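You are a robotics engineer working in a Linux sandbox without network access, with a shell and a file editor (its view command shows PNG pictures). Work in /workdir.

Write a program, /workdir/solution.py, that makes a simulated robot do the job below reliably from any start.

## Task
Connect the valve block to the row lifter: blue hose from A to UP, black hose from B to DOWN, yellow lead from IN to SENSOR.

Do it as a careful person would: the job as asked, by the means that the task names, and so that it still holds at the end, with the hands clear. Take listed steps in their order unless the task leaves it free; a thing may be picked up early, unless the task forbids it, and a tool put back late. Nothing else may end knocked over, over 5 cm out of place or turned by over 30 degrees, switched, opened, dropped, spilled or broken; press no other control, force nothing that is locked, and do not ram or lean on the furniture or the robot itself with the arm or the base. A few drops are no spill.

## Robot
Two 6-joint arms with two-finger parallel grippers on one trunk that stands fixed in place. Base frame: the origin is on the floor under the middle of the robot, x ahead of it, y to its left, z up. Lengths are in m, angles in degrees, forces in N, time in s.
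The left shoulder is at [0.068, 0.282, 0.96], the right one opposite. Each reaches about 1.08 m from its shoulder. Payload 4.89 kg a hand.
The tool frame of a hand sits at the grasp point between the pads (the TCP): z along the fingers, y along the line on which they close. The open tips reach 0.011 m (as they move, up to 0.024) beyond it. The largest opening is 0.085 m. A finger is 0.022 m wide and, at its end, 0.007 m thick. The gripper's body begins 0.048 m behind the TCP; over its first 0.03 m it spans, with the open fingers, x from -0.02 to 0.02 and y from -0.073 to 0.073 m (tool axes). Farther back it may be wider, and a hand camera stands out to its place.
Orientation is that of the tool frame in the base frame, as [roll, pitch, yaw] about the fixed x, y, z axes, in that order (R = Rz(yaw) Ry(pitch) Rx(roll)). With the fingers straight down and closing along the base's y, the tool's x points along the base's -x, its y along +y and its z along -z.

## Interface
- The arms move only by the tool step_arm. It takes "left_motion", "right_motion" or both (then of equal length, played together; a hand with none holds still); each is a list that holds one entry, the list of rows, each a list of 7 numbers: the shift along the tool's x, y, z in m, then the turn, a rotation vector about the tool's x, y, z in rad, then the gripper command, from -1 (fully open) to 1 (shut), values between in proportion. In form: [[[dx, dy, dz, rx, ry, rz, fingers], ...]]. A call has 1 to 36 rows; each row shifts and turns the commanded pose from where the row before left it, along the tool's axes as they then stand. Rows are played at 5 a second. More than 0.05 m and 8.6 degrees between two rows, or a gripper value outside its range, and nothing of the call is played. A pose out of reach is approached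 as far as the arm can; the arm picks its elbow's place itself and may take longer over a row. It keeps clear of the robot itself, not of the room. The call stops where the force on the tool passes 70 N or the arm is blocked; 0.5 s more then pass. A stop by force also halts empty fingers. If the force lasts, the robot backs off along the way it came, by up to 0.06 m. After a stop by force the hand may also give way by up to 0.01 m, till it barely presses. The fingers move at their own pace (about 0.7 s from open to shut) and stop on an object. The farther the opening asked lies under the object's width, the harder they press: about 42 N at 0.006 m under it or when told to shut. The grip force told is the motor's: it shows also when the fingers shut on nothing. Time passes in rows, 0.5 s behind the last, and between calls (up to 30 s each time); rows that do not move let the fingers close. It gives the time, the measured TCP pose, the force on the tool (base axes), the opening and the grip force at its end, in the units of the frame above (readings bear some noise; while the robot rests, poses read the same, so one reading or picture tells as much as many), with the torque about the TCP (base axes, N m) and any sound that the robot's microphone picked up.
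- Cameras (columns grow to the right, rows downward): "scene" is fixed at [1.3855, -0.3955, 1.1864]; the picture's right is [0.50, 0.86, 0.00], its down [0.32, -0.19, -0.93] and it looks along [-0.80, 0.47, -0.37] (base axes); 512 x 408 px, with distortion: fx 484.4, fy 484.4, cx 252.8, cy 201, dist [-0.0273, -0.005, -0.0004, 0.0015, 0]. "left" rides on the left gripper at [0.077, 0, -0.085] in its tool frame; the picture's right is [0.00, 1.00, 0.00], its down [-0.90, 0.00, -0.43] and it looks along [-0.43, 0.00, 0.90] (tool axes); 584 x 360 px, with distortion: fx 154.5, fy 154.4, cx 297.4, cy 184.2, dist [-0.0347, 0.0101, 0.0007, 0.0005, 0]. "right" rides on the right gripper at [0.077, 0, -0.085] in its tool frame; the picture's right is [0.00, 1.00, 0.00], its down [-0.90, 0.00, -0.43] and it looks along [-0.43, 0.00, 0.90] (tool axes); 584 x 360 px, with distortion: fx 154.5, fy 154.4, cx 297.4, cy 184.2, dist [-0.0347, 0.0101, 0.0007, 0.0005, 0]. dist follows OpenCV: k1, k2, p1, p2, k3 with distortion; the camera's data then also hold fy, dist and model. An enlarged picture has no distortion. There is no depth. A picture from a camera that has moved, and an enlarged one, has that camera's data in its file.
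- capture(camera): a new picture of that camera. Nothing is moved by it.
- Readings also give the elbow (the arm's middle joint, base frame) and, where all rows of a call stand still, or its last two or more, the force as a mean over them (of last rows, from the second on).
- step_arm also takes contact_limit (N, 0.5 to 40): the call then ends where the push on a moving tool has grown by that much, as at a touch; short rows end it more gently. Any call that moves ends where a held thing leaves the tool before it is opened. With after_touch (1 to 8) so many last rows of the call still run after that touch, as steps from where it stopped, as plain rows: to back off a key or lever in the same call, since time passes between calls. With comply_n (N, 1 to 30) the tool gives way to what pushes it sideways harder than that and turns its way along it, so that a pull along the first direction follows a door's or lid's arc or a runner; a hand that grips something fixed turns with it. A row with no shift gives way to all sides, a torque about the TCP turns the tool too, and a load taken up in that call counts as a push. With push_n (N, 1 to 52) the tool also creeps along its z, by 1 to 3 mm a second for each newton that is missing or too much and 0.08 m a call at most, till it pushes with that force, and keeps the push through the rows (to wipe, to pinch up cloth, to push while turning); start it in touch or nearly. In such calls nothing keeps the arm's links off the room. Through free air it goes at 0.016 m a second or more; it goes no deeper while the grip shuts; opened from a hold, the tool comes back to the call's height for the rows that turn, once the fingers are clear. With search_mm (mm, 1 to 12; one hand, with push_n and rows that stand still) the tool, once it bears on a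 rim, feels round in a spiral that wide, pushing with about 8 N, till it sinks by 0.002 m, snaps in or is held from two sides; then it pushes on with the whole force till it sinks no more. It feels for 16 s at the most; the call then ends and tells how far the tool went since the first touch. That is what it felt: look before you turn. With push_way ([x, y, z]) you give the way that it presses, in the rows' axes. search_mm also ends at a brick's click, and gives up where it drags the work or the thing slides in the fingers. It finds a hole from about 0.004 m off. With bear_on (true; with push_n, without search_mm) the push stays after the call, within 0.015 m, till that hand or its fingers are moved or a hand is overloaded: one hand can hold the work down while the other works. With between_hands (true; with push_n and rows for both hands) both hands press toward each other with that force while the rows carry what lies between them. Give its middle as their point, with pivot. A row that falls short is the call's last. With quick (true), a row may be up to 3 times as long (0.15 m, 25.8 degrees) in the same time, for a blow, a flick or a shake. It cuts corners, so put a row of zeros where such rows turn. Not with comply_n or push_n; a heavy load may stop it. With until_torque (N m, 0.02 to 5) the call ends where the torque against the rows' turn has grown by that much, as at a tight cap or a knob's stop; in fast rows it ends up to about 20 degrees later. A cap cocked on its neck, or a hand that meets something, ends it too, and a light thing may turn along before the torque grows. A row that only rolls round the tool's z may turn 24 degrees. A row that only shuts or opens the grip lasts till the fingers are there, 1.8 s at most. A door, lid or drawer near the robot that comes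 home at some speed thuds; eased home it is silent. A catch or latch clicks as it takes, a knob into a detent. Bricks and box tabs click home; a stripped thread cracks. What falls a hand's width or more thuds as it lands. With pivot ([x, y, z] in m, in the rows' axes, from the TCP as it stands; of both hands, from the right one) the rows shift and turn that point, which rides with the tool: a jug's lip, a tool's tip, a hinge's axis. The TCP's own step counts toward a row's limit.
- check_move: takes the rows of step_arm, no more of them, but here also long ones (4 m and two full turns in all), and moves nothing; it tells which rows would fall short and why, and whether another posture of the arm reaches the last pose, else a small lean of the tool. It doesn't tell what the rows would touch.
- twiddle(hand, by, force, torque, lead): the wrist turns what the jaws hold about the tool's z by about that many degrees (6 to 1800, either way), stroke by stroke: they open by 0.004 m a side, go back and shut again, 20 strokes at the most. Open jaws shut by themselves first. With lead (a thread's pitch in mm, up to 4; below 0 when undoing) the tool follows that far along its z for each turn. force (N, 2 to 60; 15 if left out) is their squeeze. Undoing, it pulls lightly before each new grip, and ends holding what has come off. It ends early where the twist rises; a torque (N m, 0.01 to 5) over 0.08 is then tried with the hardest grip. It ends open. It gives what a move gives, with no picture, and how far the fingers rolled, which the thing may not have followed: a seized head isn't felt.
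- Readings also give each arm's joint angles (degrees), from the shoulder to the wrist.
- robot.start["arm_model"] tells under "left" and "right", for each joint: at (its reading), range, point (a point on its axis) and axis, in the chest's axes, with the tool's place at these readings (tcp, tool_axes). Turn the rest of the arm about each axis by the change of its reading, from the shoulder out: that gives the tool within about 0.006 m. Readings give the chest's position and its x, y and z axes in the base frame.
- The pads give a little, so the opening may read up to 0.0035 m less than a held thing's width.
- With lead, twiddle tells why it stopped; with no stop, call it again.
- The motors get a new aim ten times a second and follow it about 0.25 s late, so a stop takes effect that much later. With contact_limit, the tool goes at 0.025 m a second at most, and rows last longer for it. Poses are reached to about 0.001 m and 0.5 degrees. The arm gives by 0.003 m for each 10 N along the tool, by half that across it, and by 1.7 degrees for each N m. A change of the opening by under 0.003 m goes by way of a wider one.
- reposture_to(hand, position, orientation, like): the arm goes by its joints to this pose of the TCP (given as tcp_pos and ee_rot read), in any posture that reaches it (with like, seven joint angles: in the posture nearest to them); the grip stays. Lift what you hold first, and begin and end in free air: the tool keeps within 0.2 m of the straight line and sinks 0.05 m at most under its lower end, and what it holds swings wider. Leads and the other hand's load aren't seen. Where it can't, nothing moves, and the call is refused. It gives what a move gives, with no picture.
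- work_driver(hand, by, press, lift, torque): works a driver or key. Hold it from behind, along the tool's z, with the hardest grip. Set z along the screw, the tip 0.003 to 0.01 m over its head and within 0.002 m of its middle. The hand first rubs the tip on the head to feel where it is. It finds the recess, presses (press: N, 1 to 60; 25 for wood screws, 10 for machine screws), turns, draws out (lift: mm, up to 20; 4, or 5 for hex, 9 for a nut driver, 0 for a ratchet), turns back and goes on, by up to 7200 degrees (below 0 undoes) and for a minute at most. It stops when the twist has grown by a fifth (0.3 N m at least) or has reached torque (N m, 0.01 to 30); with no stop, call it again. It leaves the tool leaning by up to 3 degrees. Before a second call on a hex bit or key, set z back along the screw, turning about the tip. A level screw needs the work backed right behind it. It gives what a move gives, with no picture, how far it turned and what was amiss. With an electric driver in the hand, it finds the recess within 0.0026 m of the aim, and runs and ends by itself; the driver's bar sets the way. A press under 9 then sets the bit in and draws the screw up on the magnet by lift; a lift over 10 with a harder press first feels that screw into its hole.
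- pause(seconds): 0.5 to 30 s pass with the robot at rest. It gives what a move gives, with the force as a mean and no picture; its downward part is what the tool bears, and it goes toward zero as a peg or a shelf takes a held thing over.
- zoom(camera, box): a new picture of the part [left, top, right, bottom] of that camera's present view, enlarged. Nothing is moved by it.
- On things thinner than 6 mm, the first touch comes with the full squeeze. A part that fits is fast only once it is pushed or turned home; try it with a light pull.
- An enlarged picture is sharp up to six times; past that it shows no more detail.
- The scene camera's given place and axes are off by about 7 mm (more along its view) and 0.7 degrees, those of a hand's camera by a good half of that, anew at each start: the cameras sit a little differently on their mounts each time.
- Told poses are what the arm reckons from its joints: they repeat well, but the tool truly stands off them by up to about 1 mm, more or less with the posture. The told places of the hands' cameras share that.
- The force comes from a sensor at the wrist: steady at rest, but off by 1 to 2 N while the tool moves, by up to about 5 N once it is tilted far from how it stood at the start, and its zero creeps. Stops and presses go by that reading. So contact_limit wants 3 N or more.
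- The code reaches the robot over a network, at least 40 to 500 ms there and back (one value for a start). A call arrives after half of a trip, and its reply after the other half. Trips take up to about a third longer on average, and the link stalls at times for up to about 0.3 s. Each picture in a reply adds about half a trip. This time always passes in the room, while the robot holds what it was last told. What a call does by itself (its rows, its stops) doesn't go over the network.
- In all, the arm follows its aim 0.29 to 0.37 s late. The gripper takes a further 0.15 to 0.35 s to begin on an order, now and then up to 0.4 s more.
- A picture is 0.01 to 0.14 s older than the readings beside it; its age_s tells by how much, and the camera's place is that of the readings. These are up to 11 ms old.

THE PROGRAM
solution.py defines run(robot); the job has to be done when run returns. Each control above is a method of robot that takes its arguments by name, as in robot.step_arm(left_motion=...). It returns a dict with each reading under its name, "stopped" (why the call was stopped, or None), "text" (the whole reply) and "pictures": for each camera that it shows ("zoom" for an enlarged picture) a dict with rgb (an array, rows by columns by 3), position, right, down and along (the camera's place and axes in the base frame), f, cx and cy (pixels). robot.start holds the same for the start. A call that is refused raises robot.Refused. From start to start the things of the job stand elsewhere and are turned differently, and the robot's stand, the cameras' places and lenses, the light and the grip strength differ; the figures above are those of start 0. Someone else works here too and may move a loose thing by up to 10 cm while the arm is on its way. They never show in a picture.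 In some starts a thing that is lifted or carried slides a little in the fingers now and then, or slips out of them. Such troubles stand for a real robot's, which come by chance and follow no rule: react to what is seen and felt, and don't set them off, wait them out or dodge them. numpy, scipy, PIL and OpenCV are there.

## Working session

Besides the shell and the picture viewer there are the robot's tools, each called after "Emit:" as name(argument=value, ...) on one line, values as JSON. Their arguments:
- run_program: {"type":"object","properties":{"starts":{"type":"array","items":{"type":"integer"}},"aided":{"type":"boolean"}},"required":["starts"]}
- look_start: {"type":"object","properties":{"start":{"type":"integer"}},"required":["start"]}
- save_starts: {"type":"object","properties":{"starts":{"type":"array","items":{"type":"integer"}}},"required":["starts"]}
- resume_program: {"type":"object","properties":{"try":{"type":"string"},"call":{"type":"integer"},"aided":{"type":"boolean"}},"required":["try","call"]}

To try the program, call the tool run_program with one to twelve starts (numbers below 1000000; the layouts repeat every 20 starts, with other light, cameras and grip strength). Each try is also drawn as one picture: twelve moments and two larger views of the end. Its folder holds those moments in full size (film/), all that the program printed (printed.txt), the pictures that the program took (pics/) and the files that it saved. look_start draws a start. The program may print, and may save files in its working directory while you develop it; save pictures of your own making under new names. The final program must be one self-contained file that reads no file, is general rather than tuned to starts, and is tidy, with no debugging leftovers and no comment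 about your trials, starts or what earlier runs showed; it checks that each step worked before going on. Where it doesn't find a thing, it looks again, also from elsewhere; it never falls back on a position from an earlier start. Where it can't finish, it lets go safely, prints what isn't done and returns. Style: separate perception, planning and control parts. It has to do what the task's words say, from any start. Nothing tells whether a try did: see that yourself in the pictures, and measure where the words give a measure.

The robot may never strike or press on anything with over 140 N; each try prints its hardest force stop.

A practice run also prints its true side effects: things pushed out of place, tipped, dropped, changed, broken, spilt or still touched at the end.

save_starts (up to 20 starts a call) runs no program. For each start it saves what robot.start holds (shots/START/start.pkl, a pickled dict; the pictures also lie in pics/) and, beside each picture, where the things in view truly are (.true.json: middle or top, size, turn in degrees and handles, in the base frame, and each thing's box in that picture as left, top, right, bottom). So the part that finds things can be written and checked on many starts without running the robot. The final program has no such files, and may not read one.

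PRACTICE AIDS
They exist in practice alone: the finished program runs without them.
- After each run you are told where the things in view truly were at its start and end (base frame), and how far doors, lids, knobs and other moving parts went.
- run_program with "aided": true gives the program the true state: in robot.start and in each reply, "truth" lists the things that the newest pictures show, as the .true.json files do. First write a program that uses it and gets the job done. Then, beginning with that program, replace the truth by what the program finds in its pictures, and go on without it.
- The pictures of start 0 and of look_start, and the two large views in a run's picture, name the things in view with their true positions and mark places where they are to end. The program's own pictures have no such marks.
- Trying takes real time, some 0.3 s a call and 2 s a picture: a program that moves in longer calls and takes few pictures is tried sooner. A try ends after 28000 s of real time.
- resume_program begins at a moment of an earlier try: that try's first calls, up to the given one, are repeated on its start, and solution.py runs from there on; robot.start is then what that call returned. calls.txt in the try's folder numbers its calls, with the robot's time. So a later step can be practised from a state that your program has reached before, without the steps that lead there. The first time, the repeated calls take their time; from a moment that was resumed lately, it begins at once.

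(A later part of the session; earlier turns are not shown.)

```bash
cd /workdir && cat src/00_head.py src/10_picture.py src/20_arm.py src/30_hand.py
```

```text
"""Connects the valve block to the row lifter with two hoses and a sensor lead.

The file has four parts: the shapes of the things, perception (pictures to poses),
planning (reach, clearance, choice of grasp) and control (hands and the job's steps).
Lengths are in m, angles in degrees and forces in N.
"""
from dataclasses import dataclass, replace
from functools import cached_property
from itertools import islice, product

import cv2
import numpy as np
from scipy import ndimage
from scipy.optimize import least_squares, linear_sum_assignment
from scipy.spatial.transform import Rotation

# ======================================================================================
# The job and the shapes of its things
# ======================================================================================

CONNECTIONS = (("blue", "A", "UP"), ("black", "B", "DOWN"), ("yellow", "IN", "SENSOR"))
COLOURS = tuple(colour for colour, *_ in CONNECTIONS)
PLUGS = tuple((colour, name) for colour, *names in CONNECTIONS for name in names)
PORT_NAMES = tuple(name for _, name in PLUGS)

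PORT_PITCH = 0.050            # between neighbouring ports of a block
PORT_HEIGHT = 0.038           # above the bench
HOLE_RADIUS = 0.004

# A block's frame sits in its middle port: x into the port, y to the left. The boxes hold
# its body, its foot and the parts on its top.
BLOCK_BOXES = (((0.0, -0.088, -0.04), (0.06, 0.088, 0.037)), ((-0.007, -0.103, -0.04), (0.07, 0.103, -0.027)))
VALVE_TOP_BOX = ((0.0, -0.075, 0.037), (0.06, 0.075, 0.072))
LIFTER_TOP_BOX = ((0.0, -0.112, 0.037), (0.06, 0.112, 0.072))

# The bench's frame lies on the bench between the blocks and has their axes. The hands keep
# out of these boxes, behind and beside the blocks, where the chart and other things stand.
KEEP_OUT_BOXES = (((0.075, -0.33, 0.0), (0.5, 0.33, 0.05)),
                  ((0.105, -0.33, 0.05), (0.5, 0.33, 0.12)),
                  ((0.15, -0.33, 0.12), (0.5, 0.33, 0.27)),
                  ((-0.06, -0.8, 0.0), (0.5, -0.455, 0.09)))
WORK_AREA = ((-0.2, -0.37, -1.0), (0.0, 0.35, 1.0))       # where a plug may be laid

# A plug is a hexagonal body with a pin in front and a black boot behind. Its frame sits
# in the middle of the body's front: x along the pin, z up while it lies on the bench.
BODY_LENGTH = 0.028
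BODY_FLAT = 0.0075            # from the axis to a flat
BODY_CORNER = 0.00866         # from the axis to a corner
PIN_LENGTH = 0.013
PIN_RADIUS = {"blue": 0.003, "black": 0.003, "yellow": 0.004}
BOOT_LENGTH = 0.008
BOOT_RADII = (0.0055, 0.0034)
CABLE_RADIUS = 0.002
CABLE_LENGTH = 0.43           # from boot to boot
PLUG_LENGTH = BODY_LENGTH + BOOT_LENGTH

FINGER_HALF_WIDTH = 0.011
FINGER_THICKNESS = 0.0075
FULL_OPENING = 0.0853

UP = np.array([0.0, 0.0, 1.0])


class Trouble(Exception):
    """A step did not work; the message says what was seen or felt."""


def direction(heading):
    """The level unit vector of a heading."""
    angle = np.radians(heading)
    return np.array([np.cos(angle), np.sin(angle), 0.0])


def heading_of(vector):
    return float(np.degrees(np.arctan2(vector[1], vector[0])))


def wrap(angle):
    return (angle + 180.0) % 360.0 - 180.0


def grid(xs, ys):
    """All pairs (x, y) as an array of shape (len(ys), len(xs), 2)."""
    return np.stack(np.meshgrid(xs, ys), axis=-1)


@dataclass(frozen=True)
class Frame:
    """A rigid frame: its origin, and its axes as the columns of a matrix."""
    origin: np.ndarray
    axes: np.ndarray

    @staticmethod
    def level(origin, heading):
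        return Frame(np.asarray(origin, float), Rotation.from_euler("z", heading, degrees=True).as_matrix())

    @staticmethod
    def tool(origin, heading, tilt, roll=0.0):
        """A tool with its fingers down, closing across the heading. Its wrist leans back from
        the heading by the tilt and to the right by the roll. The camera is on the rear side."""
        return Frame(np.asarray(origin, float),
                     Rotation.from_euler("ZXY", [heading, roll, 180.0 - tilt], degrees=True).as_matrix())

    @property
    def heading(self):
        """The heading of the x axis."""
        return heading_of(self.axes[:, 0])

    def to_world(self, points):
        return np.asarray(points) @ self.axes.T + self.origin

    def to_local(self, points):
        return (np.asarray(points) - self.origin) @ self.axes

    def __matmul__(self, other):
        return Frame(self.to_world(other.origin), self.axes @ other.axes)

    def inverse(self):
        return Frame(-self.origin @ self.axes, self.axes.T)

    def shifted(self, shift):
        """The frame moved by a shift given in the outer axes."""
        return Frame(self.origin + shift, self.axes)

    def nudged(self, change):
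        """The frame moved by a shift and a rotation vector (rad), both in its own axes."""
        return self @ Frame(np.asarray(change[:3], float), Rotation.from_rotvec(change[3:]).as_matrix())


ROOM = Frame(np.zeros(3), np.eye(3))


def tool_angles(tool):
    """A tool's heading, tilt and roll, as Frame.tool takes them."""
    heading, roll, pitch = Rotation.from_matrix(tool.axes).as_euler("ZXY", degrees=True)
    return heading, wrap(180.0 - pitch), roll


def fingertip_reach(gap):
    """How far the fingertips stand beyond the TCP at an opening."""
    return np.sqrt(0.0575 ** 2 - (gap / 2 - 0.0055) ** 2) - 0.0331


# ======================================================================================
# Perception
# ======================================================================================

@dataclass
class Picture:
    """An enlarged picture, free of distortion. The camera's axes are right, down, along."""
    rgb: np.ndarray
    told: Frame                   # the camera's place as the robot tells it
    focal: float
    centre: np.ndarray
    mount_error: np.ndarray       # from the told to the true camera, as for Frame.nudged

    def __post_init__(self):
        self.camera = self.told.nudged(self.mount_error)
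        self.grey = self.rgb.mean(axis=2)

    @staticmethod
    def from_reply(data, mount_error):
        axes = Rotation.from_matrix(np.column_stack([data["right"], data["down"], data["along"]])).as_matrix()
        return Picture(np.asarray(data["rgb"], np.float32), Frame(np.asarray(data["position"], float), axes),
                       data["f"], np.array([data["cx"], data["cy"]]), mount_error)

    @cached_property
    def edges(self):
        return edge_field(self)

    def project(self, points, camera=None):
        local = (camera or self.camera).to_local(points)
        return local[..., :2] / np.maximum(local[..., 2:], 1e-6) * self.focal + self.centre

    def rays(self, pixels):
        flat = (np.asarray(pixels, float) - self.centre) / self.focal
        return np.concatenate([flat, np.ones_like(flat[..., :1])], axis=-1) @ self.camera.axes.T

    def covers(self, points, border=2):
        pixels = self.project(points)
        return np.all((pixels >= border) & (pixels <= np.array(self.grey.shape[::-1]) - 1 - border), axis=-1)

    def sample(self, points, image):
        """The image's values at a two-dimensional array of points in the room."""
        return sample_pixels(image, self.project(points))


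def sample_pixels(image, pixels):
    pixels = np.clip(pixels, -1e4, 1e4).astype(np.float32)
    return cv2.remap(image, pixels, None, cv2.INTER_LINEAR, borderMode=cv2.BORDER_REPLICATE)


def blur(image, sigma):
    return cv2.GaussianBlur(image, (0, 0), sigma)


def correlation(values, pattern):
    """The normalised correlation along the last axis."""
    values = values - values.mean(axis=-1, keepdims=True)
    pattern = pattern - pattern.mean()
    return values @ pattern / (np.linalg.norm(values, axis=-1) * np.linalg.norm(pattern) + 1e-9)


# ======================================================================================
# Planning
# ======================================================================================

class Arm:
    """An arm's kinematics, to tell which tool poses it reaches with room to spare."""
    JOINT_MARGIN = 10.0

    def __init__(self, start, side):
        model = start["arm_model"][side]
        chest = Frame(np.array(start["chest position"]), np.array(start["chest axes"]).T)
        moving = np.linalg.norm(model["axis"], axis=1) > 0.5
        axes = np.array(model["axis"])[moving] @ chest.axes.T
        self.axes = axes / np.linalg.norm(axes, axis=1, keepdims=True)
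        self.points = chest.to_world(np.array(model["point"])[moving])
        self.limits = np.array(model["range"])[moving] - np.array(model["at"])[moving, None]
        self.rest = chest @ Frame(np.array(model["tcp"]),
                                  Rotation.from_matrix(np.array(model["tool_axes"]).T).as_matrix())
        self.base = self.points[0]

    def forward(self, turns):
        """The tool and its Jacobian with the joints turned from their start (rad)."""
        carried = ROOM
        axes, points = [], []
        for axis, point, turn in zip(self.axes, self.points, Rotation.from_rotvec(self.axes * turns[:, None]).as_matrix()):
            axes.append(carried.axes @ axis)
            points.append(carried.to_world(point))
            carried = carried @ Frame(point - turn @ point, turn)
        tool = carried @ self.rest
        return tool, np.hstack([np.cross(axes, tool.origin - points), axes]).T

    def unwound_angles(self, tool):
        """A tool's angles as the wrist can take them: heading within half a turn of the way the arm points."""
        heading, tilt, roll = tool_angles(tool)
        outward = heading_of(tool.origin - self.base)
        return np.array([outward + wrap(heading - outward), tilt, roll])

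    def reaches(self, tool):
        angles = self.unwound_angles(tool)
        goals = [Frame.tool(self.rest.origin + share * (tool.origin - self.rest.origin), *(share * angles))
                 for share in np.linspace(0.125, 1.0, 8)] + [tool] * 12
        turns = np.zeros(len(self.axes))
        for goal in goals:
            now, jacobian = self.forward(turns)
            error = np.concatenate([goal.origin - now.origin, Rotation.from_matrix(goal.axes @ now.axes.T).as_rotvec()])
            if goal is tool and np.abs(error).max() < 5e-4:
                return True
            turns = turns + np.linalg.solve(jacobian.T @ jacobian + 1e-5 * np.eye(len(turns)), jacobian.T @ error)
            turns = np.clip(turns, *np.radians(self.limits + [self.JOINT_MARGIN, -self.JOINT_MARGIN]).T)
        return False


def straight_way(arm, start, goal, step):
    """Tool poses on the straight way from a start to a goal, at most a step and a row's turn apart."""
    first, last = [np.concatenate([pose.origin, arm.unwound_angles(pose)]) for pose in (start, goal)]
    count = max(np.linalg.norm((last - first)[:3]) / step, np.linalg.norm((last - first)[3:]) / 7.0, 1)
    return [Frame.tool(values[:3], *values[3:]) for values in np.linspace(first, last, int(np.ceil(count)) + 1)[1:]]


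# ======================================================================================
# Control
# ======================================================================================

class Hand:
    """One arm with its gripper and camera. It keeps track of the commanded pose, from which
    the robot counts every row."""
    MAX_ROWS = 36
    SETTLING_ROWS = 2

    def __init__(self, robot, side):
        self.robot, self.side = robot, side
        self.arm = Arm(robot.start, side)
        self.reply = robot.start
        self.aim = self.tool
        self.opening = FULL_OPENING
        self.lens = robot.start["pictures"][side]
        self.mount = self.tool.inverse() @ Picture.from_reply(self.lens, np.zeros(6)).told
        self.mount_error = np.zeros(6)

    @property
    def tool(self):
        """The measured pose."""
        turn = Rotation.from_euler("xyz", self.reply[f"{self.side}_ee_rot"], degrees=True)
        return Frame(np.array(self.reply[f"{self.side}_tcp_pos"]), turn.as_matrix())

    @property
    def gap(self):
        return self.reply[f"{self.side}_finger_gap"]

    @property
    def force(self):
        return np.array(self.reply[f"{self.side}_wrist_force"])

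    def distance_to(self, tool):
        return float(np.linalg.norm(self.tool.origin - tool.origin))

    def heard_click(self):
        return any(word in str(self.reply.get("heard", "")) for word in ("snap", "click"))

    def row(self, change=(0.0,) * 6):
        return [float(value) for value in change] + [float(np.clip(1 - 2 * self.opening / FULL_OPENING, -1, 1))]

    def ask(self, control, **arguments):
        try:
            return control(**arguments)
        except self.robot.Refused as refusal:
            raise Trouble(f"the robot refused a call: {refusal}") from refusal

    def play(self, rows, **options):
        """Plays rows; returns whether they all ran."""
        for first in range(0, len(rows), self.MAX_ROWS):
            motion = {f"{self.side}_motion": [rows[first:first + self.MAX_ROWS]]}
            self.reply = self.ask(self.robot.step_arm, **motion, **options)
            if self.reply["stopped"]:
                self.aim = self.tool
                return False
        return True

    def move(self, *goals, step=0.04, **options):
        """Goes through the goals on straight lines; returns whether nothing stopped it."""
        rows = []
        for goal in goals:
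            for pose in straight_way(self.arm, self.aim, goal, step):
                change = self.aim.inverse() @ pose
                rows.append(self.row([*change.origin, *Rotation.from_matrix(change.axes).as_rotvec()]))
                self.aim = pose
        return self.play(rows + [self.row()] * self.SETTLING_ROWS, **options)

    def travel(self, *goals, step=0.04):
        """A move through free air, which has to arrive. Small errors add up over the rows;
        a second, short move takes them out."""
        ran = self.move(*goals, step=step)
        if ran and 0.0007 < self.distance_to(goals[-1]) < 0.01:
            self.aim = self.tool
            ran = self.move(goals[-1], step=step)
        if not ran or self.distance_to(goals[-1]) > 0.01:
            self.aim = self.tool
            raise Trouble(f"the {self.side} hand did not arrive: {self.reply['stopped'] or 'out of reach'}")

    def set_opening(self, opening):
        self.opening = opening
        self.play([self.row()])

    def look(self, points):
        """An enlarged picture that holds the points, as far as the camera's view does."""
        local = (self.tool @ self.mount).nudged(self.mount_error).to_local(points).reshape(-1, 3)
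        flat = local[:, :2] / np.maximum(local[:, 2:], 0.01)
        pixels = flat * self.lens["f"] + [self.lens["cx"], self.lens["cy"]]
        return self.zoom(pixels.min(axis=0), pixels.max(axis=0))

    def zoom(self, low, high):
        """An enlarged picture that holds a box of the camera's view."""
        size = np.array(self.lens["rgb"].shape[1::-1])
        low, high = np.clip([low, high], 0, size)
        half = size / 2 * max(np.max((high - low) / size), 1 / 6)
        middle = np.clip((low + high) / 2, half, size - half)
        box = [int(round(value)) for value in (*(middle - half), *(middle + half))]
        return Picture.from_reply(self.ask(self.robot.zoom, camera=self.side, box=box)["pictures"]["zoom"], self.mount_error)
```

```bash
cd /workdir && cat src/11_blocks.py; cat t18.py; cat d_log.py; cat sm.py
```

```text
# -- Blocks ----------------------------------------------------------------------------

PORT_OFFSETS = np.array([[0.0, PORT_PITCH, 0.0], [0.0, 0.0, 0.0], [0.0, -PORT_PITCH, 0.0]])


def ports_of(block):
    """The frames of a block's ports, from left to right."""
    return [Frame(origin, block.axes) for origin in block.to_world(PORT_OFFSETS)]


def face_points(flat):
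    """Points of a block's face from (to the right, up), in the block's frame."""
    return np.stack([np.zeros_like(flat[..., 0]), -flat[..., 0], flat[..., 1]], axis=-1)


def face_pattern():
    """Points on a face with the brightness expected there: holes, labels and name plate."""
    spots = []
    for port in (-PORT_PITCH, 0.0, PORT_PITCH):
        for angle in np.arange(0.0, 360.0, 45.0):
            x, y, _ = direction(angle)
            spots.append((port + 0.0015 * x, 0.0015 * y, 0.0))
            spots.append((port + 0.0085 * x, 0.0085 * y, 1.0))
        spots += [(port + x, y, 1.3) for x in (-0.0072, 0.0072) for y in (0.0165, 0.0275)]
    for x in np.linspace(-0.043, 0.043, 12):
        spots += [(x, -0.0165, 0.25), (x, -0.0255, 0.25), (x, -0.0115, 1.0)]
    spots += [(x, y, 1.0) for x in (-0.066, -0.025, 0.025, 0.066) for y in (-0.006, 0.0, 0.006)]
    spots += [(x, y, 0.9) for x in (-0.066, -0.058, 0.058, 0.066) for y in (-0.017, -0.023)]
    spots = np.array(spots)
    return face_points(spots[:, :2]), spots[:, 2]


def dark_spots(picture, count=90):
    """The pixels of small dark spots that are brighter all round."""
    log = np.log(picture.grey + 8.0)
    found = []
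    for sigma in (0.9, 1.5, 2.5, 4.0, 6.5):
        inner = blur(log, sigma * 0.7)
        around = [ndimage.shift(inner, np.round(2.8 * sigma * direction(angle)[:2]), order=0, mode="nearest")
                  for angle in range(0, 360, 45)]
        contrast = np.min(around, axis=0) - inner
        bowl = blur(log, sigma * 1.6) - blur(log, sigma)
        peaks = (bowl == ndimage.maximum_filter(bowl, size=5)) & (contrast > 0.15)
        peaks[[0, -1], :] = peaks[:, [0, -1]] = False
        for row, column in zip(*np.nonzero(peaks)):
            pixel = (column + parabola_top(bowl[row, column - 1:column + 2]),
                     row + parabola_top(bowl[row - 1:row + 2, column]))
            found.append((contrast[row, column], sigma, pixel))
    spots = []
    for _, sigma, pixel in sorted(found, reverse=True):
        if len(spots) < count and all(np.hypot(*np.subtract(pixel, other)) > 2 * sigma for other in spots):
            spots.append(pixel)
    return np.array(spots).reshape(-1, 2)


def parabola_top(values):
    """Where the parabola through three values has its top, from the middle one."""
    bend = values[0] - 2 * values[1] + values[2]
    return float(0.5 * (values[0] - values[2]) / bend) if bend < 0 else 0.0


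def find_blocks(picture):
    """The blocks whose faces the picture shows. Any two dark spots may be the outer holes:
    being level and a known way apart, they fix a pose, which the face's pattern tests."""
    rays = picture.rays(dark_spots(picture))
    rays = rays[rays[:, 2] < -0.1]
    rays = rays / -rays[:, 2:]
    points, brightness = face_pattern()
    poses = []
    for left, right in product(rays, rays):
        if left[0] * right[1] - left[1] * right[0] >= 0:
            continue
        drop = 2 * PORT_PITCH / np.linalg.norm(left - right)
        if 0.03 < drop < 0.8:
            poses.append(Frame.level(picture.camera.origin + drop * (left + right) / 2,
                                     heading_of(left - right) - 90.0))
    if not poses:
        return []
    world = np.array([pose.to_world(points) for pose in poses])
    scores = correlation(picture.sample(world, picture.grey), brightness) * picture.covers(world).all(axis=1)
    blocks = []
    for index in np.argsort(-scores)[:np.count_nonzero(scores > 0.8)]:
        pose = poses[index]
        if (all(np.linalg.norm(pose.origin - other.origin) > 0.1 for other in blocks)
                and sum(hole_pixel(picture, port) is not None for port in ports_of(pose)) >= 2):
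            blocks.append(pose)
    return blocks


def hole_pixel(picture, port):
    """The pixel of the middle of the hole expected at a port's frame, or None."""
    step = 0.0002
    flat = grid(np.arange(-40, 41) * step, np.arange(-40, 41) * step)
    points = port.to_world(face_points(flat))
    if not picture.covers(points).all():
        return None
    patch = picture.sample(points, picture.grey)
    dark, bright = np.percentile(patch, [4, 70])
    darkness = np.clip(2 * (bright - patch) / (bright - dark + 1e-6) - 0.5, 0, 1)
    labels, _ = ndimage.label(darkness > 0.5)
    blob = labels == np.argmax(np.bincount(labels[labels > 0], minlength=2))
    radius = np.sqrt(blob.sum() / np.pi) * step
    if dark > 0.7 * bright or abs(radius - HOLE_RADIUS) > 0.0012:
        return None
    middle = np.average(flat.reshape(-1, 2), axis=0, weights=(darkness * ndimage.binary_dilation(blob, iterations=3)).ravel())
    if np.linalg.norm(flat[blob] - middle, axis=1).max() > radius + 0.0009:
        return None
    return picture.project(port.to_world(face_points(middle)))


def sight_holes(picture, blocks):
    """Sightings (picture, block index, port index, port's frame, pixel) of roughly known blocks."""
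    sightings = []
    for seen in find_blocks(picture):
        for index, block in enumerate(blocks):
            if np.linalg.norm(seen.origin - block.origin) < 0.045:
                sightings += [(picture, index, port, frame, hole_pixel(picture, frame))
                              for port, frame in enumerate(ports_of(seen))]
    return [sighting for sighting in sightings if sighting[-1] is not None]


def adjust_blocks_and_mount(sightings, blocks):
    """Fits the blocks' poses and the error of the camera's mount to sightings of the holes.
    Returns them with the typical misfit, as a length at the holes."""
    def unpack(values):
        return values[:6], [Frame.level(row[:3], np.degrees(row[3])) for row in values[6:].reshape(-1, 4)]

    def misfits(values):
        mount_error, frames = unpack(values)
        rows = []
        for picture, block, port, _, pixel in sightings:
            hole = frames[block].to_world(PORT_OFFSETS[port])
            scale = np.linalg.norm(hole - picture.told.origin) / picture.focal
            rows.append((picture.project(hole, picture.told.nudged(mount_error)) - pixel) * scale)
        return np.ravel(rows)

    def residuals(values):
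        return np.concatenate([misfits(values) / 0.0002, values[:3] / 0.005, values[3:6] / 0.007,
                               (values[6:] - first[6:]) / 0.1])

    first = np.concatenate([np.zeros(6)] + [[*block.origin, np.radians(block.heading)] for block in blocks])
    best = least_squares(residuals, first, x_scale=0.001, loss="soft_l1", f_scale=2.0).x
    return *unpack(best), float(np.sqrt(np.mean(misfits(best) ** 2)))


def ink_shape(ink):
    """A word's ink, cropped and brought to a fixed size, and its width over its height."""
    rows, columns = np.nonzero(ink > 0.5)
    if len(rows) < 20:
        return np.zeros(48 * 16), 0.1
    crop = ink[rows.min():rows.max() + 1, columns.min():columns.max() + 1].astype(np.float32)
    return blur(cv2.resize(crop, (48, 16), interpolation=cv2.INTER_AREA), 1.0).ravel(), crop.shape[1] / crop.shape[0]


def label_scores(picture, port):
    """How well the label over a port matches each of the port names."""
    flat = grid(np.arange(-0.0235, 0.0235, 0.0002), np.arange(0.0288, 0.0152, -0.0002))
    patch = picture.sample(port.to_world(face_points(flat)), picture.grey)
    dark, bright = np.percentile(patch, [2, 60])
    shape, aspect = ink_shape(np.clip((bright - patch) / (bright - dark + 1e-6), 0, 1))
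    scores = []
    for name in PORT_NAMES:
        canvas = np.zeros((120, 480), np.uint8)
        cv2.putText(canvas, name, (20, 95), cv2.FONT_HERSHEY_SIMPLEX, 3.0, 1, 11)
        drawn, drawn_aspect = ink_shape(canvas)
        scores.append(correlation(shape, drawn) - 0.7 * abs(np.log(aspect / drawn_aspect)))
    return np.array(scores)


def read_port_names(sightings):
    """The index (three to a block) of the port that bears each name, or None if a label is unclear."""
    scores = [[] for _ in PORT_NAMES]
    for picture, block, port, frame, _ in sightings:
        scores[3 * block + port].append(label_scores(picture, frame))
    if not all(scores):
        return None
    table = np.array([np.max(rows, axis=0) for rows in scores])
    ports, names = linear_sum_assignment(-table)
    if table[ports, names].min() < 0.4:
        return None
    return {PORT_NAMES[name]: port for port, name in zip(ports, names)}


def box_distance(points, low, high):
    """The distance of points from a box; below zero inside it."""
    outside = np.maximum(np.subtract(low, points), np.subtract(points, high))
    return np.linalg.norm(np.maximum(outside, 0), axis=-1) + np.minimum(outside.max(axis=-1), 0)


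class Site:
    """The blocks, their ports by name and the bench, as one hand's camera measures them."""

    def __init__(self, blocks, port_indices):
        self.blocks, self.port_indices = blocks, port_indices
        ports = [port for block in blocks for port in ports_of(block)]
        self.ports = {name: ports[index] for name, index in port_indices.items()}
        self.bench = Frame.level(np.mean([block.origin for block in blocks], axis=0) - PORT_HEIGHT * UP,
                                 heading_of(sum(block.axes[:, 0] for block in blocks)))
        self.boxes = [(block, box) for block in blocks for box in BLOCK_BOXES] + [(self.bench, box) for box in KEEP_OUT_BOXES]
        self.boxes += [(blocks[port_indices["A"] // 3], VALVE_TOP_BOX), (blocks[port_indices["UP"] // 3], LIFTER_TOP_BOX)]

    def height(self, points):
        return np.asarray(points)[..., 2] - self.bench.origin[2]

    def at_height(self, point, height):
        return np.array([point[0], point[1], self.bench.origin[2] + height])

    def along(self, point):
        """How far a point lies to the left of the middle between the blocks."""
        return float(self.bench.to_local(point)[1])

    def distance(self, points):
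        """The distance of points from the blocks and from the space round them that is not free."""
        return np.min([box_distance(frame.to_local(points), *box) for frame, box in self.boxes], axis=0)


from raw import *
pics,fits,sites=loadlog('016_start20'); site=sites['right']; A=arm(0)
plug=find_plugs(pics[17],site,'yellow',[])[0]
pairs=[[site.ports[e] for e in ends] for _,*ends in CONNECTIONS[:2]]
pl=Planner(A,site,[],find_clutter(pics[15:18],site,set(),plug,'yellow')).foreseeing(pairs)
port=site.ports['SENSOR']
for m in (0.012,0.016,0.02,0.025,0.03): print(m,Planner(A,site,[]).foreseeing(pairs).clutter_under(Grasp().tool(site,plug),Grasp().opening,m))
print(pl.place_near(port))
for turn in (0,-25,-50):
  print('turn',turn)
  for depth in np.arange(-0.1,0,0.015):
    row=''
    for along in np.arange(0.03,-0.15,-0.015):
        place=Frame.level(site.at_height(port.to_world([depth,along,0]),BODY_FLAT),port.heading+turn)
        c=pl.crowding(place); r=pl.reaches_from_above(Grasp().tool(site,place))
        row+=f'{c:5.1f}{"R" if r else " "}'
    print(f'{depth:6.3f}',row)

# ---- development wrapper ----
import pickle, os, time, traceback, json, sys
_LOG=[]; _PICS=[]; _FITS=[]; _STATE={}
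def _log(*a): _LOG.append(' '.join(str(x) for x in a))
def _fmt(f): return f"{np.round(f.origin*1000,1).tolist()} {np.round(Rotation.from_matrix(f.axes).as_euler('xyz',degrees=True),1).tolist()}"
def _bf(f):
    job=_STATE.get('job')
    try: b=job.site.bench.inverse()@f
    except Exception: return _fmt(f)
    return f"B({b.origin[0]*1000:.0f},{b.origin[1]*1000:.0f},{b.origin[2]*1000:.1f} h{b.heading:.0f})"
def _pid(p):
    if not hasattr(p,'_i'):
        p._i=len(_PICS); _PICS.append((cv2.imencode('.png',p.rgb.astype('u1'))[1],p.told.origin,p.told.axes,p.focal,p.centre,p.mount_error))
    return p._i
_fit=fit_plug
def fit_plug(picture,colour,guess,*a,**k):
    m,f=_fit(picture,colour,guess,*a,**k)
    fr=sys._getframe(1); who=fr.f_code.co_name
    if who.startswith('<'): who=fr.f_back.f_code.co_name
    _FITS.append((who,colour,_pid(picture),m,[(x.origin,x.axes) for x in (ROOM,guess,f)]))
    _log(f'   fit {who} {colour} pic{_pid(picture)} m={m:.2f}',_bf(f),'| vs guess',_fmt(guess.inverse()@f)); return m,f
_zoom=Hand.zoom
def _z(self,lo,hi):
    p=_zoom(self,lo,hi); _pid(p); return p
Hand.zoom=_z
_play=Hand.play
_CALLS=[0]
def _p(self,rows,**o):
    ok=_play(self,rows,**o); r=self.reply
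    ex=[l for l in r['text'].split('\n') if l.startswith(('heard','the '))]
    job=_STATE.get('job')
    try:
        b=job.site.bench; pos=np.round(b.to_local(self.tool.origin)*1000,1).tolist(); F=np.round(self.force@b.axes,1).tolist(); hd=b.heading
    except Exception: pos=r[self.side+'_tcp_pos']; F=self.force.tolist(); hd=0
    h,t,ro=tool_angles(self.tool)
    _log(f"  t={r['t']} {self.side[0]} n={len(rows)} {[k[:4] for k in o]} {pos} h={wrap(h-hd):.1f} t={t:.1f}{f' roll={ro:.0f}' if abs(ro)>3 else ''} F={F} gap={self.gap}",f'miss={self.distance_to(self.aim)*1000:.1f}',(r['stopped'] or '')[:170],ex or '')
    return ok
Hand.play=_p
def _wrap(name):
    f=globals()[name]
    def g(*a,**k):
        r=f(*a,**k)
        if name=='find_plugs': _log('   find',a[2],'pic',_pid(a[0]),[_bf(x) for x in r])
        elif name=='trace_cable': _log('   trace pic',_pid(a[0]),len(r)); _STATE.setdefault('traces',[]).append((_pid(a[0]),[x.origin for x in r]))
        elif name=='adjust_blocks_and_mount': _log('   adjust',len(a[0]),np.round(r[0]*1000,1),[_fmt(b) for b in r[1]],round(r[2]*1000,2))
        return r
    globals()[name]=g
for _n in ('find_plugs','trace_cable','adjust_blocks_and_mount'): _wrap(_n)
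def _wrapp(name):
    f=getattr(Planner,name)
    def g(self,*a,**k):
        t=time.process_time(); r=f(self,*a,**k)
        s=_bf(r) if isinstance(r,Frame) else [_bf(x) for x in r] if isinstance(r,(tuple,list)) else r
        _log('   plan',name,s,f'{time.process_time()-t:.1f}s'); return r
    setattr(Planner,name,g)
for _n in ('grasp','pull','place_near','is_hemmed_in'): _wrapp(_n)
def _wrapm(name):
    f=getattr(Job,name)
    def g(self,*a,**k):
        _STATE['job']=self
        _log(name.upper(),[x for x in a if isinstance(x,(str,bool))])
        try:
            r=f(self,*a,**k)
            if name in('push_home','plug_in','insert'): _log('  ->',name,r)
            if name=='see_in_port': _log('  -> depth',r and np.round(a[1].to_local(r.origin)*1000,1))
            if name=='see_held': _log('  -> held',_fmt(r))
            return r
        except Trouble as t:
            _log('!!',name,t); raise
    setattr(Job,name,g)
for _n in ('survey','make_room','plug_in','pick_up','pull_free','carry','insert','let_go','lay_down','change_hands','push_again','visit_port','free_hand','push_home','see_in_port','see_held','check_all','locate','follow_lead'):
    if hasattr(Job,_n): _wrapm(_n)
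_run=run
def run(robot):
    t0=time.time()
    try: _run(robot)
    except BaseException:
        _log(traceback.format_exc()); raise
    finally:
        job=_STATE.get('job')
        open('log.txt','w').write('\n'.join(_LOG)+f'\nreal {time.time()-t0:.0f} from {time.strftime("%H:%M:%S",time.gmtime(t0))} cpu {time.process_time():.0f} rss {__import__("resource").getrusage(0).ru_maxrss//1024}\n')
        pickle.dump(dict(pics=_PICS,fits=_FITS,traces=_STATE.get('traces'),
            sites={k:([(b.origin,b.heading) for b in s.blocks],s.port_indices) for k,s in {'right':job.site}.items() if s}),open('log.pkl','wb'))
import sys,re
for run in sys.argv[1:]:
    print('==',run)
    out=[]
    for l in open(f'runs/{run}/log.txt'):
        l=l.rstrip()
        if l.startswith('PLUG_IN'): out.append('\n'+l[8:].replace("'",""))
        elif l.startswith('!!'): out.append('!!'+l[3:60])
        elif l.startswith(('PULL_FREE','CHANGE_HANDS','LAY_DOWN','PUSH_AGAIN','FOLLOW','CHECK_ALL')): out.append(l.split()[0])
        elif '-> push_home' in l:
            m=re.search(r'\(np.float64\((.*?)\), (\w+)',l); out.append(f'push({float(m[1])*1000:.1f},{m[2][0]})' if m else l)
        elif '-> depth' in l: out.append('d'+l[11:].replace('  ',' '))
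        elif 'plan grasp' in l:
            m=re.findall(r'=(-?[\d.]+)',l); out.append('g'+(','.join(m) if m!=['15.0','0.0','0.0','0.008','0.0015'] else '') if m else 'gNone')
        elif 'stopped' in l: out.append('STOP@'+l.split()[0][2:])
        elif l.startswith('real'): out.append('\n'+l)
    print(' '.join(out))
```

```bash
cd /workdir && cat src/12_plugs.py
```

```text
# -- Leads and plugs -------------------------------------------------------------------

def colour_masks(picture, bench, over_bench=True):
    """How blue, yellow, black and metal-grey each pixel is (0 to 1), judged against the bench's
    colour. Black is less warm than a shadow on the bench; so is the floor, which is left out."""
    points = bench_points(bench, (-0.2, -0.4), (-0.02, 0.4), 0.004, 0.0)
    smooth = blur(picture.rgb, 0.7)
    seen = picture.sample(points, smooth)[picture.covers(points)]
    if len(seen) < 100:
        seen = smooth.reshape(-1, 3)
    ratio = (smooth + 4) / (np.median(seen[seen.sum(axis=1) >= np.median(seen.sum(axis=1))], axis=0) + 4)
    blueness = (ratio[..., 2] - ratio[..., 0]) / (ratio[..., 2] + ratio[..., 0] + 0.25)
    masks = {"blue": np.clip((blueness - 0.22) / 0.14, 0, 1), "yellow": np.clip((-blueness - 0.18) / 0.14, 0, 1)}
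    darkness = 0.5 + 2 * np.clip(blueness, 0, 0.08) - ratio[..., 1]
    plain = 1 - cv2.dilate(masks["blue"] + masks["yellow"], np.ones((3, 3)))
    masks["black"] = np.clip(darkness / 0.14, 0, 1) * plain
    masks["metal"] = np.clip((blueness - 0.02) / 0.03, 0, 1) * (plain - masks["black"])
    if over_bench:
        masks["black"] *= convex_cover((np.abs(blueness) < 0.035) & (ratio[..., 1] > 0.55))
    return masks


def convex_cover(mask):
    """The convex hull of a mask's larger patches, as a mask."""
    cover = np.zeros(mask.shape, np.uint8)
    patches = cv2.findNonZero((blur(mask.astype(np.float32), 2.5) > 0.8).astype(np.uint8))
    if patches is not None:
        cv2.fillConvexPoly(cover, cv2.convexHull(patches), 1)
    return cv2.dilate(cover, np.ones((5, 5), np.uint8))


def bench_points(bench, low, high, step, height):
    """A grid of points at a height over the bench, between two corners in its frame."""
    flat = grid(np.arange(low[0], high[0], step), np.arange(low[1], high[1], step))
    return bench.to_world(np.dstack([flat, np.full(flat.shape[:2], height)]))


def plug_pattern(picture, masks, colour, origins, headings):
    """How much like a lying plug of a colour the picture looks, for every origin and heading."""
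    def share(mask, xs, ys):
        local = np.array([(x, y, 0.0) for x in xs for y in ys])
        offsets = np.array([Frame.level(np.zeros(3), heading).to_world(local) for heading in headings])
        points = origins[:, None, None] + offsets
        return picture.sample(points.reshape(len(origins), -1, 3), mask).reshape(points.shape[:3]).mean(axis=2)

    own = masks[colour]
    body = share(own, np.linspace(-0.025, -0.003, 5), (-0.006, 0.0, 0.006))
    beside = share(own, np.linspace(-0.03, 0.002, 5), (-0.0135, 0.0135))
    ahead = share(own, (0.007, 0.011, 0.016), (-0.005, 0.0, 0.005))
    shoulders = share(own, (-0.036, -0.041), (-0.0075, 0.0075))
    boot = share(masks["black"], (-0.0325, -0.035), (-0.0015, 0.0015))
    cable = share(own, (-0.04, -0.044, -0.048), (0.0,))
    pin = share(masks["metal"], (0.005, 0.008, 0.011), (0.0,))
    return 0.6 * body + 0.2 * boot + 0.15 * (cable + pin) - 0.5 * beside - 0.3 * ahead - 0.2 * shoulders


def find_plugs(picture, site, colour, filled_ports):
    """The rough frames of the plugs of a colour that lie loose on the bench, the best first."""
    bench = site.bench
    known = [port.to_world([-BODY_LENGTH / 2, 0, 0]) for port in filled_ports]
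    masks = colour_masks(picture, bench)
    step = 0.002
    points = bench_points(bench, (-0.45, -0.65), (0.15, 0.65), step, BODY_FLAT)
    filled = blur(picture.sample(points, masks[colour]) * picture.covers(points), 0.004 / step)
    labels, count = ndimage.label(filled > 0.7)
    headings = np.arange(0.0, 360.0, 10.0)
    shifts = np.dstack([grid(*[np.arange(-0.022, 0.0221, 0.002)] * 2), np.zeros((23, 23))]).reshape(-1, 3)
    plugs = []
    for label in range(1, count + 1):
        blob = points[labels == label]
        middle = blob.mean(axis=0)
        sight = (middle - picture.camera.origin) / np.linalg.norm(middle - picture.camera.origin)
        if (len(blob) * step ** 2 > 0.0012
                or any(np.linalg.norm(np.cross(point - middle, sight)) < 0.012 for point in known)
                or site.distance(middle + 0.006 * UP - sight * np.linspace(0, 0.15, 30)[:, None]).min() < 0):
            continue
        scores = plug_pattern(picture, masks, colour, middle + shifts, headings)
        place, turn = np.unravel_index(np.argmax(scores), scores.shape)
        if scores[place, turn] > 0.6:
            plugs.append((float(scores[place, turn]), Frame.level(middle + shifts[place], headings[turn])))
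    return [plug for _, plug in sorted(plugs, key=lambda plug: -plug[0])]


class Solid:
    """A convex solid round the plug's axis, given by rings (x, radius)."""

    def __init__(self, rings, sides):
        angles = np.arange(sides) * 2 * np.pi / sides
        corners = np.array([[(x, radius * np.cos(angle), radius * np.sin(angle)) for angle in angles] for x, radius in rings])
        following = np.roll(corners, -1, axis=1)
        walls = np.cross(following[:-1] - corners[:-1], corners[1:] - corners[:-1])
        walls /= np.linalg.norm(walls, axis=-1, keepdims=True)
        self.round = sides > 6
        self.corners, self.following, self.walls = corners, following, walls
        self.normals = np.vstack([walls.reshape(-1, 3), [[-1, 0, 0], [1, 0, 0]]])
        self.offsets = np.concatenate([np.sum(walls * corners[:-1], axis=-1).ravel(), [-rings[0][0], rings[-1][0]]])

    def edges(self, eye):
        """The edges that may show from a point, as (start, end, is on the outline)."""
        facing = self.normals @ eye > self.offsets
        walls = facing[:-2].reshape(self.walls.shape[:2])
        bands = np.vstack([np.full(walls.shape[1], facing[-2]), walls, np.full(walls.shape[1], facing[-1])])
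        across = zip(self.corners.reshape(-1, 3), self.following.reshape(-1, 3), (bands[:-1] != bands[1:]).ravel())
        along = zip(self.corners[:-1].reshape(-1, 3), self.corners[1:].reshape(-1, 3),
                    (walls != np.roll(walls, 1, axis=1)).ravel())
        return list(across) + [edge for edge in along if edge[2] or not self.round]

    def hides(self, points, eye):
        slopes = (points - eye) @ self.normals.T
        shares = (self.offsets - self.normals @ eye) / np.where(np.abs(slopes) < 1e-12, 1e-12, slopes)
        enter = np.where(slopes < 0, shares, -np.inf).max(axis=-1)
        leave = np.where(slopes >= 0, shares, np.inf).min(axis=-1)
        return (enter < leave) & (enter < 0.998)


def plug_solids(colour):
    bevel = 0.0008
    body = Solid([(-BODY_LENGTH, BODY_CORNER - bevel), (-BODY_LENGTH + bevel, BODY_CORNER),
                  (-bevel, BODY_CORNER), (0.0, BODY_CORNER - bevel)], 6)
    boot = Solid([(-BODY_LENGTH - BOOT_LENGTH, BOOT_RADII[1]), (-BODY_LENGTH, BOOT_RADII[0])], 20)
    radius = PIN_RADIUS[colour]
    pin = Solid([(0.0, radius), (PIN_LENGTH - bevel, radius), (PIN_LENGTH, radius - bevel)], 20)
    return body, boot, pin


def plug_edges(solids, eye, spacing=0.001):
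    """Points on the plug's visible edges, the edges' directions there, and weights."""
    points, tangents, weights = [], [], []
    for solid, trust in zip(solids, (1.0, 0.6, 0.4)):
        for start, end, outline in solid.edges(eye):
            length = np.linalg.norm(end - start)
            count = max(1, round(length / spacing))
            ring = abs(end[0] - start[0]) < 1e-9
            points.append(start + (np.arange(count)[:, None] + 0.5) / count * (end - start))
            tangents.append(np.tile((end - start) / length, (count, 1)))
            weights.append(np.full(count, trust * length / count * (1.0 if outline else 0.35 if ring else 0.7)))
    points, tangents, weights = np.vstack(points), np.vstack(tangents), np.concatenate(weights)
    shown = ~np.any([solid.hides(points, eye) for solid in solids], axis=0)
    return points[shown], tangents[shown], weights[shown]


def edge_field(picture):
    """Per pixel the edge's strength times (cos, sin) of twice its normal's angle. Strong and
    faint edges count alike, as long as they stand out from the grain."""
    log = blur(np.log(picture.rgb + 25.0), 1.1)
    gx, gy = cv2.Sobel(log, cv2.CV_32F, 1, 0), cv2.Sobel(log, cv2.CV_32F, 0, 1)
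    xx, xy, yy = (gx * gx).sum(axis=2), (gx * gy).sum(axis=2), (gy * gy).sum(axis=2)
    power = xx + yy
    scale = ndimage.maximum_filter(power, size=5) + 6 * np.median(power)
    return np.dstack([xx - yy, 2 * xy]) / scale[..., None]


def fit_plug(picture, colour, guess, spread, doubt, slot=np.inf):
    """Fits a plug's edges to a picture by annealed sampling. `spread` is how far to search and
    `doubt` how far the guess may well be off, both as for Frame.nudged. Of a plug between the
    pads, only the edges within a slot's width count. Returns (match from 0 to 1, frame)."""
    random = np.random.default_rng(0)
    solids = plug_solids(colour)
    camera = guess.inverse() @ picture.camera

    def matches(changes, mean, softness):
        current = ROOM.nudged(mean)
        points, tangents, weights = plug_edges(solids, current.to_local(camera.origin))
        flat = (picture.project(current.to_world(points + 1e-4 * tangents), camera)
                - picture.project(current.to_world(points), camera))
        weights = weights * np.linalg.norm(flat, axis=1) * (np.abs(points @ current.axes.T @ camera.axes[:, 0]) < slot / 2)
        angle = 2 * np.arctan2(flat[:, 0], -flat[:, 1])
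        turns = Rotation.from_rotvec(changes[:, 3:]).as_matrix()
        pixels = picture.project(points @ turns.transpose(0, 2, 1) + changes[:, None, :3], camera)
        sigma = softness * picture.focal / np.linalg.norm(camera.origin)
        field = sample_pixels(blur(picture.edges, sigma) * np.hypot(1, sigma / 0.9) if sigma else picture.edges, pixels)
        return np.clip(field[..., 0] * np.cos(angle) + field[..., 1] * np.sin(angle), 0, 1) @ weights / weights.sum()

    mean, covariance = np.zeros(6), np.diag(np.square(spread))
    for softness in (0.0009, 0.0007, 0.0005, 0.0004, 0.0003, 0.0002, 0.00015, 0.0001, 0, 0, 0, 0, 0, 0):
        changes = random.multivariate_normal(mean, covariance, 900)
        worth = matches(changes, mean, softness) - 0.006 * np.sum(np.square(changes / doubt), axis=1)
        best = changes[np.argsort(-worth)[:45]]
        mean, covariance = best.mean(axis=0), 0.25 * covariance + np.cov(best.T)
    return float(matches(mean[None], mean, 0)[0]), guess.nudged(mean)


def colour_share(picture, site, plug, colour):
    """How much of the upper side of a plug's body has a colour."""
    points = plug.to_world([[(x, 0.0, 0.0) for x in np.linspace(-0.02, -0.002, 10)]]) + BODY_FLAT * UP
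    return float(picture.sample(points, colour_masks(picture, site.bench, over_bench=False)[colour]).mean())


@dataclass(frozen=True)
class Clutter:
    """Points of the bench that are taken, as seen from above."""
    points: np.ndarray
    tall: np.ndarray              # which of them stand higher than a cable that lies flat
    own: np.ndarray               # which have the colour of the lead that is dealt with

    def only(self, chosen):
        return Clutter(self.points[chosen], self.tall[chosen], self.own[chosen])

    def with_tall(self, points):
        count = len(points)
        return Clutter(np.vstack([self.points, points]), np.r_[self.tall, np.ones(count, bool)],
                       np.r_[self.own, np.zeros(count, bool)])


def find_clutter(pictures, site, filled, plug, colour, step=0.0015):
    """Everything but one plug that lies on the bench. Other plugs, cables that hang from the
    filled ports and cables that lie across this plug count as tall."""
    points = bench_points(site.bench, (-0.3, -0.48), (0.12, 0.48), step, 2 * CABLE_RADIUS)
    nearest = np.argmin([np.linalg.norm(points - picture.camera.origin, axis=-1) + ~picture.covers(points)
                         for picture in pictures], axis=0)
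    seen = {name: np.zeros(nearest.shape, bool) for name in (*COLOURS, "metal")}
    body, whole = np.zeros((2, *nearest.shape), bool)
    for index, picture in enumerate(pictures):
        shown = (nearest == index) & picture.covers(points)
        for name, mask in colour_masks(picture, site.bench).items():
            seen[name] |= shown & (picture.sample(points, mask) > 0.6)
        near = shown & (np.linalg.norm(points - plug.origin, axis=-1) < 0.06)
        hidden = [solid.hides(plug.to_local(points[near]), plug.to_local(picture.camera.origin)) for solid in plug_solids(colour)]
        body[near], whole[near] = hidden[0] & ~hidden[1], np.any(hidden, axis=0)
    foreign = np.any([seen[name] for name in COLOURS if name != colour], axis=0)
    across = foreign & ndimage.binary_erosion(body)
    beside = ~ndimage.binary_dilation(whole, iterations=2)
    taken = ndimage.binary_opening((seen[colour] | foreign) & beside | across, np.ones((2, 2)))
    bodies = ndimage.binary_opening(taken, np.ones((7, 7)))
    pins = ndimage.binary_opening(seen["metal"] & beside, np.ones((3, 3))) & ndimage.binary_dilation(bodies, iterations=14)
    tall = across | pins | ndimage.binary_dilation(bodies, iterations=3)
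    for lead, name in PLUGS:
        if name in filled:
            tall |= seen[lead] & (np.linalg.norm(points - site.ports[name].origin, axis=-1) < 0.1)
    taken |= pins
    return Clutter(points[taken], tall[taken], seen[colour][taken])


def trace_cable(picture, site, plug, colour, length=0.3, step=0.004):
    """Level frames along the cable behind a plug, a step apart, each pointing toward the plug.
    A beam search follows the cable's colour, also under other cables."""
    masks = colour_masks(picture, site.bench)
    worth = blur(1.3 * masks[colour] + 0.4 * np.max([masks[name] for name in COLOURS], axis=0), 1.0) - 0.6
    turns = np.arange(-20.0, 21.0, 4.0)
    boot = plug.to_world([-PLUG_LENGTH, 0.0, 0.0])
    sight = boot - picture.camera.origin
    paths = np.array([[[*(boot + sight * (2 * CABLE_RADIUS - site.height(boot)) / sight[2]), plug.heading]]])
    scores, best = np.zeros(1), (0.0, paths[0])
    for _ in range(int(length / step)):
        headings = paths[:, -1, 3:] + turns
        points = paths[:, -1, None, :3] - step * np.dstack([np.cos(np.radians(headings)), np.sin(np.radians(headings)), 0 * headings])
        totals = scores[:, None] + np.where(picture.covers(points), picture.sample(points, worth), -0.6) - (turns / 30) ** 2
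        order = np.argsort(-totals.ravel())
        cells = np.round(np.dstack([points[..., :2] / 0.001, headings / 8]).reshape(-1, 3))
        kept = np.unravel_index(order[np.sort(np.unique(cells[order], axis=0, return_index=True)[1])[:400]], totals.shape)
        paths = np.concatenate([paths[kept[0]], np.column_stack([points[kept], headings[kept]])[:, None]], axis=1)
        scores = totals[kept]
        best = max(best, (scores[0], paths[0]), key=lambda entry: entry[0])
    return [Frame.level(row[:3], row[3]) for row in best[1]]
```

```bash
cd /workdir && python3 t18.py; python3 sm.py 016_start20 | head -30; cat raw.py
```

```text
0.012 (0, 0)
0.016 (8, 8)
0.02 (26, 26)
0.025 (34, 34)
0.03 (42, 42)
Frame(origin=array([0.90432784, 0.07547622, 0.72668771]), axes=array([[ 0.42739082, -0.90406697,  0.        ],
       [ 0.90406697,  0.42739082,  0.        ],
       [ 0.        ,  0.        ,  1.        ]]))
turn 0
-0.100   0.3R  0.9   3.7   5.5   inf   inf   inf   inf   inf   0.6   0.0   0.0 
-0.085   0.6R  0.0   0.4   1.2   1.2   2.3   4.3   4.6   4.5   3.7   3.2   3.2 
-0.070   0.7   0.3   0.0   0.0   0.0   1.0   inf   inf   inf   inf   inf   inf 
-0.055   inf   1.2   0.2   0.0   0.0   1.0   inf   inf   inf   inf   inf   inf 
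-0.040   inf   inf   1.2   0.7   0.5   1.5   inf   inf   inf   inf   inf   inf 
-0.025   inf   inf   1.3   1.1   0.7   1.5   4.1   4.8   4.7   4.2   4.2   4.2 
-0.010   inf   inf   inf   inf   inf   inf   inf   1.8   1.1   0.7   0.6   0.6 
turn -25
-0.100   0.7R  0.1R  1.1R  5.0R  inf   inf   inf   2.8   1.6   1.6   2.4   2.5 
-0.085   0.8R  0.1R  0.0R  2.0   3.7   2.6   1.5   1.6   2.9   inf   inf   inf 
-0.070   1.3R  1.1R  0.2R  0.2   0.5   1.4   3.1   inf   inf   inf   inf   inf 
-0.055   infR  infR  1.3   1.1   0.0   0.6   4.3   inf   inf   inf   inf   inf 
-0.040   infR  inf   inf   1.2   0.7   0.7   3.0   inf   inf   inf   inf   inf 
-0.025   infR  inf   inf   inf   inf   inf   1.6   4.9   inf   inf   3.2   2.0 
-0.010   inf   inf   inf   inf   inf   inf   inf   inf   inf   inf   inf   inf 
turn -50
-0.100   0.4R  0.2R  0.0R  2.4R  6.3R  inf   inf   inf   2.0   inf   4.6   3.2 
-0.085   1.4R  1.2R  0.7R  0.2R  1.6   4.6   3.2   1.9   inf   inf   inf   inf 
-0.070   infR  infR  1.6R  0.8R  0.6   0.3   1.4   3.1   inf   inf   inf   inf 
-0.055   infR  infR  infR  inf   1.2   0.6   2.6   inf   inf   inf   inf   inf 
-0.040   infR  infR  inf   inf   inf   inf   inf   inf   inf   inf   inf   inf 
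-0.025   infR  infR  inf   inf   inf   inf   inf   inf   inf   inf   inf   inf 
-0.010   infR  inf   inf   inf   inf   inf   inf   inf   inf   inf   inf   inf 
== 016_start20
g LAY_DOWN 
[blue, A] g15.0,-12.0,0.0,0.008,0.0015 push(1.0,T) d[ 0.7 0.2 -0.8] 
[blue, UP] g22.0,0.0,0.0,0.004,0.0015 push(1.9,T) d[ 0.8 -0.1 -0.6] 
[black, B] g8.0,0.0,0.0,0.008,0.0015 push(1.1,T) d[ 0.9 0.3 -0.9] 
[black, DOWN] g push(1.4,T) d[ 0.4 0. -0.6] 
[yellow, IN] g15.0,24.0,0.0,0.008,0.0015 push(2.9,T) d[ 0.  0.3 -0.5] 
[yellow, SENSOR] gNone PULL_FREE STOP@402.8 STOP@408.2 
[yellow, SENSOR] gNone PULL_FREE STOP@434.4 STOP@439.6 
[yellow, SENSOR] gNone PULL_FREE STOP@464.0 
[yellow, SENSOR] g15.0,12.0,0.0,0.008,0.0015 push(1.6,T) d[ 0.7 -0.6 -0.3] CHECK_ALL d[ 0.6 -0.5 -0.4] d[-0.3 0.2 -0.5] d[ 0.7 -0.1 -0.8] d[ 1.5 0.3 -1.1] d[-0.2 -0.1 -0.7] d[ 1.1 0.3 -1.1] 
real 866 from 15:24:14 cpu 44 rss 203
from t2 import *
import glob,os
def rawpics(run,err=np.zeros(6)):
    out={}
    for f in sorted(glob.glob(f'runs/{run}/pics/*_zoom.json')):
        d=json.load(open(f)); d['rgb']=cv2.imread(f[:-4]+'png')[:,:,::-1]
        out[int(os.path.basename(f)[:3])]=Picture.from_reply(d,err)
    return out
def rawsite(run,n=10):
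    f=f'runs/{run}/site.pkl'
    if not os.path.exists(f):
        P=list(rawpics(run).values())[:n]
        blocks=[]
        for p in P:
            for b in find_blocks(p):
                if all(np.linalg.norm(b.origin-o.origin)>0.1 for o in blocks): blocks.append(b)
        S=[s for p in P for s in sight_holes(p,blocks)]
        e,m,mis=adjust_blocks_and_mount(S,blocks); print(len(S),mis)
        pickle.dump((e,[(b.origin,b.heading) for b in m],read_port_names(S)),open(f,'wb'))
    e,b,pi=pickle.load(open(f,'rb'))
    return e,Site([Frame.level(o,h) for o,h in b],pi)
def arm(s,side='right'): return Arm(pickle.load(open(f'shots/{s%20}/start.pkl','rb')),side)
def show(p,txt=''):
    im=bgr(p)[::-1,::-1].copy(); cv2.putText(im,str(txt),(5,20),0,.6,(0,0,255),2); return im
```

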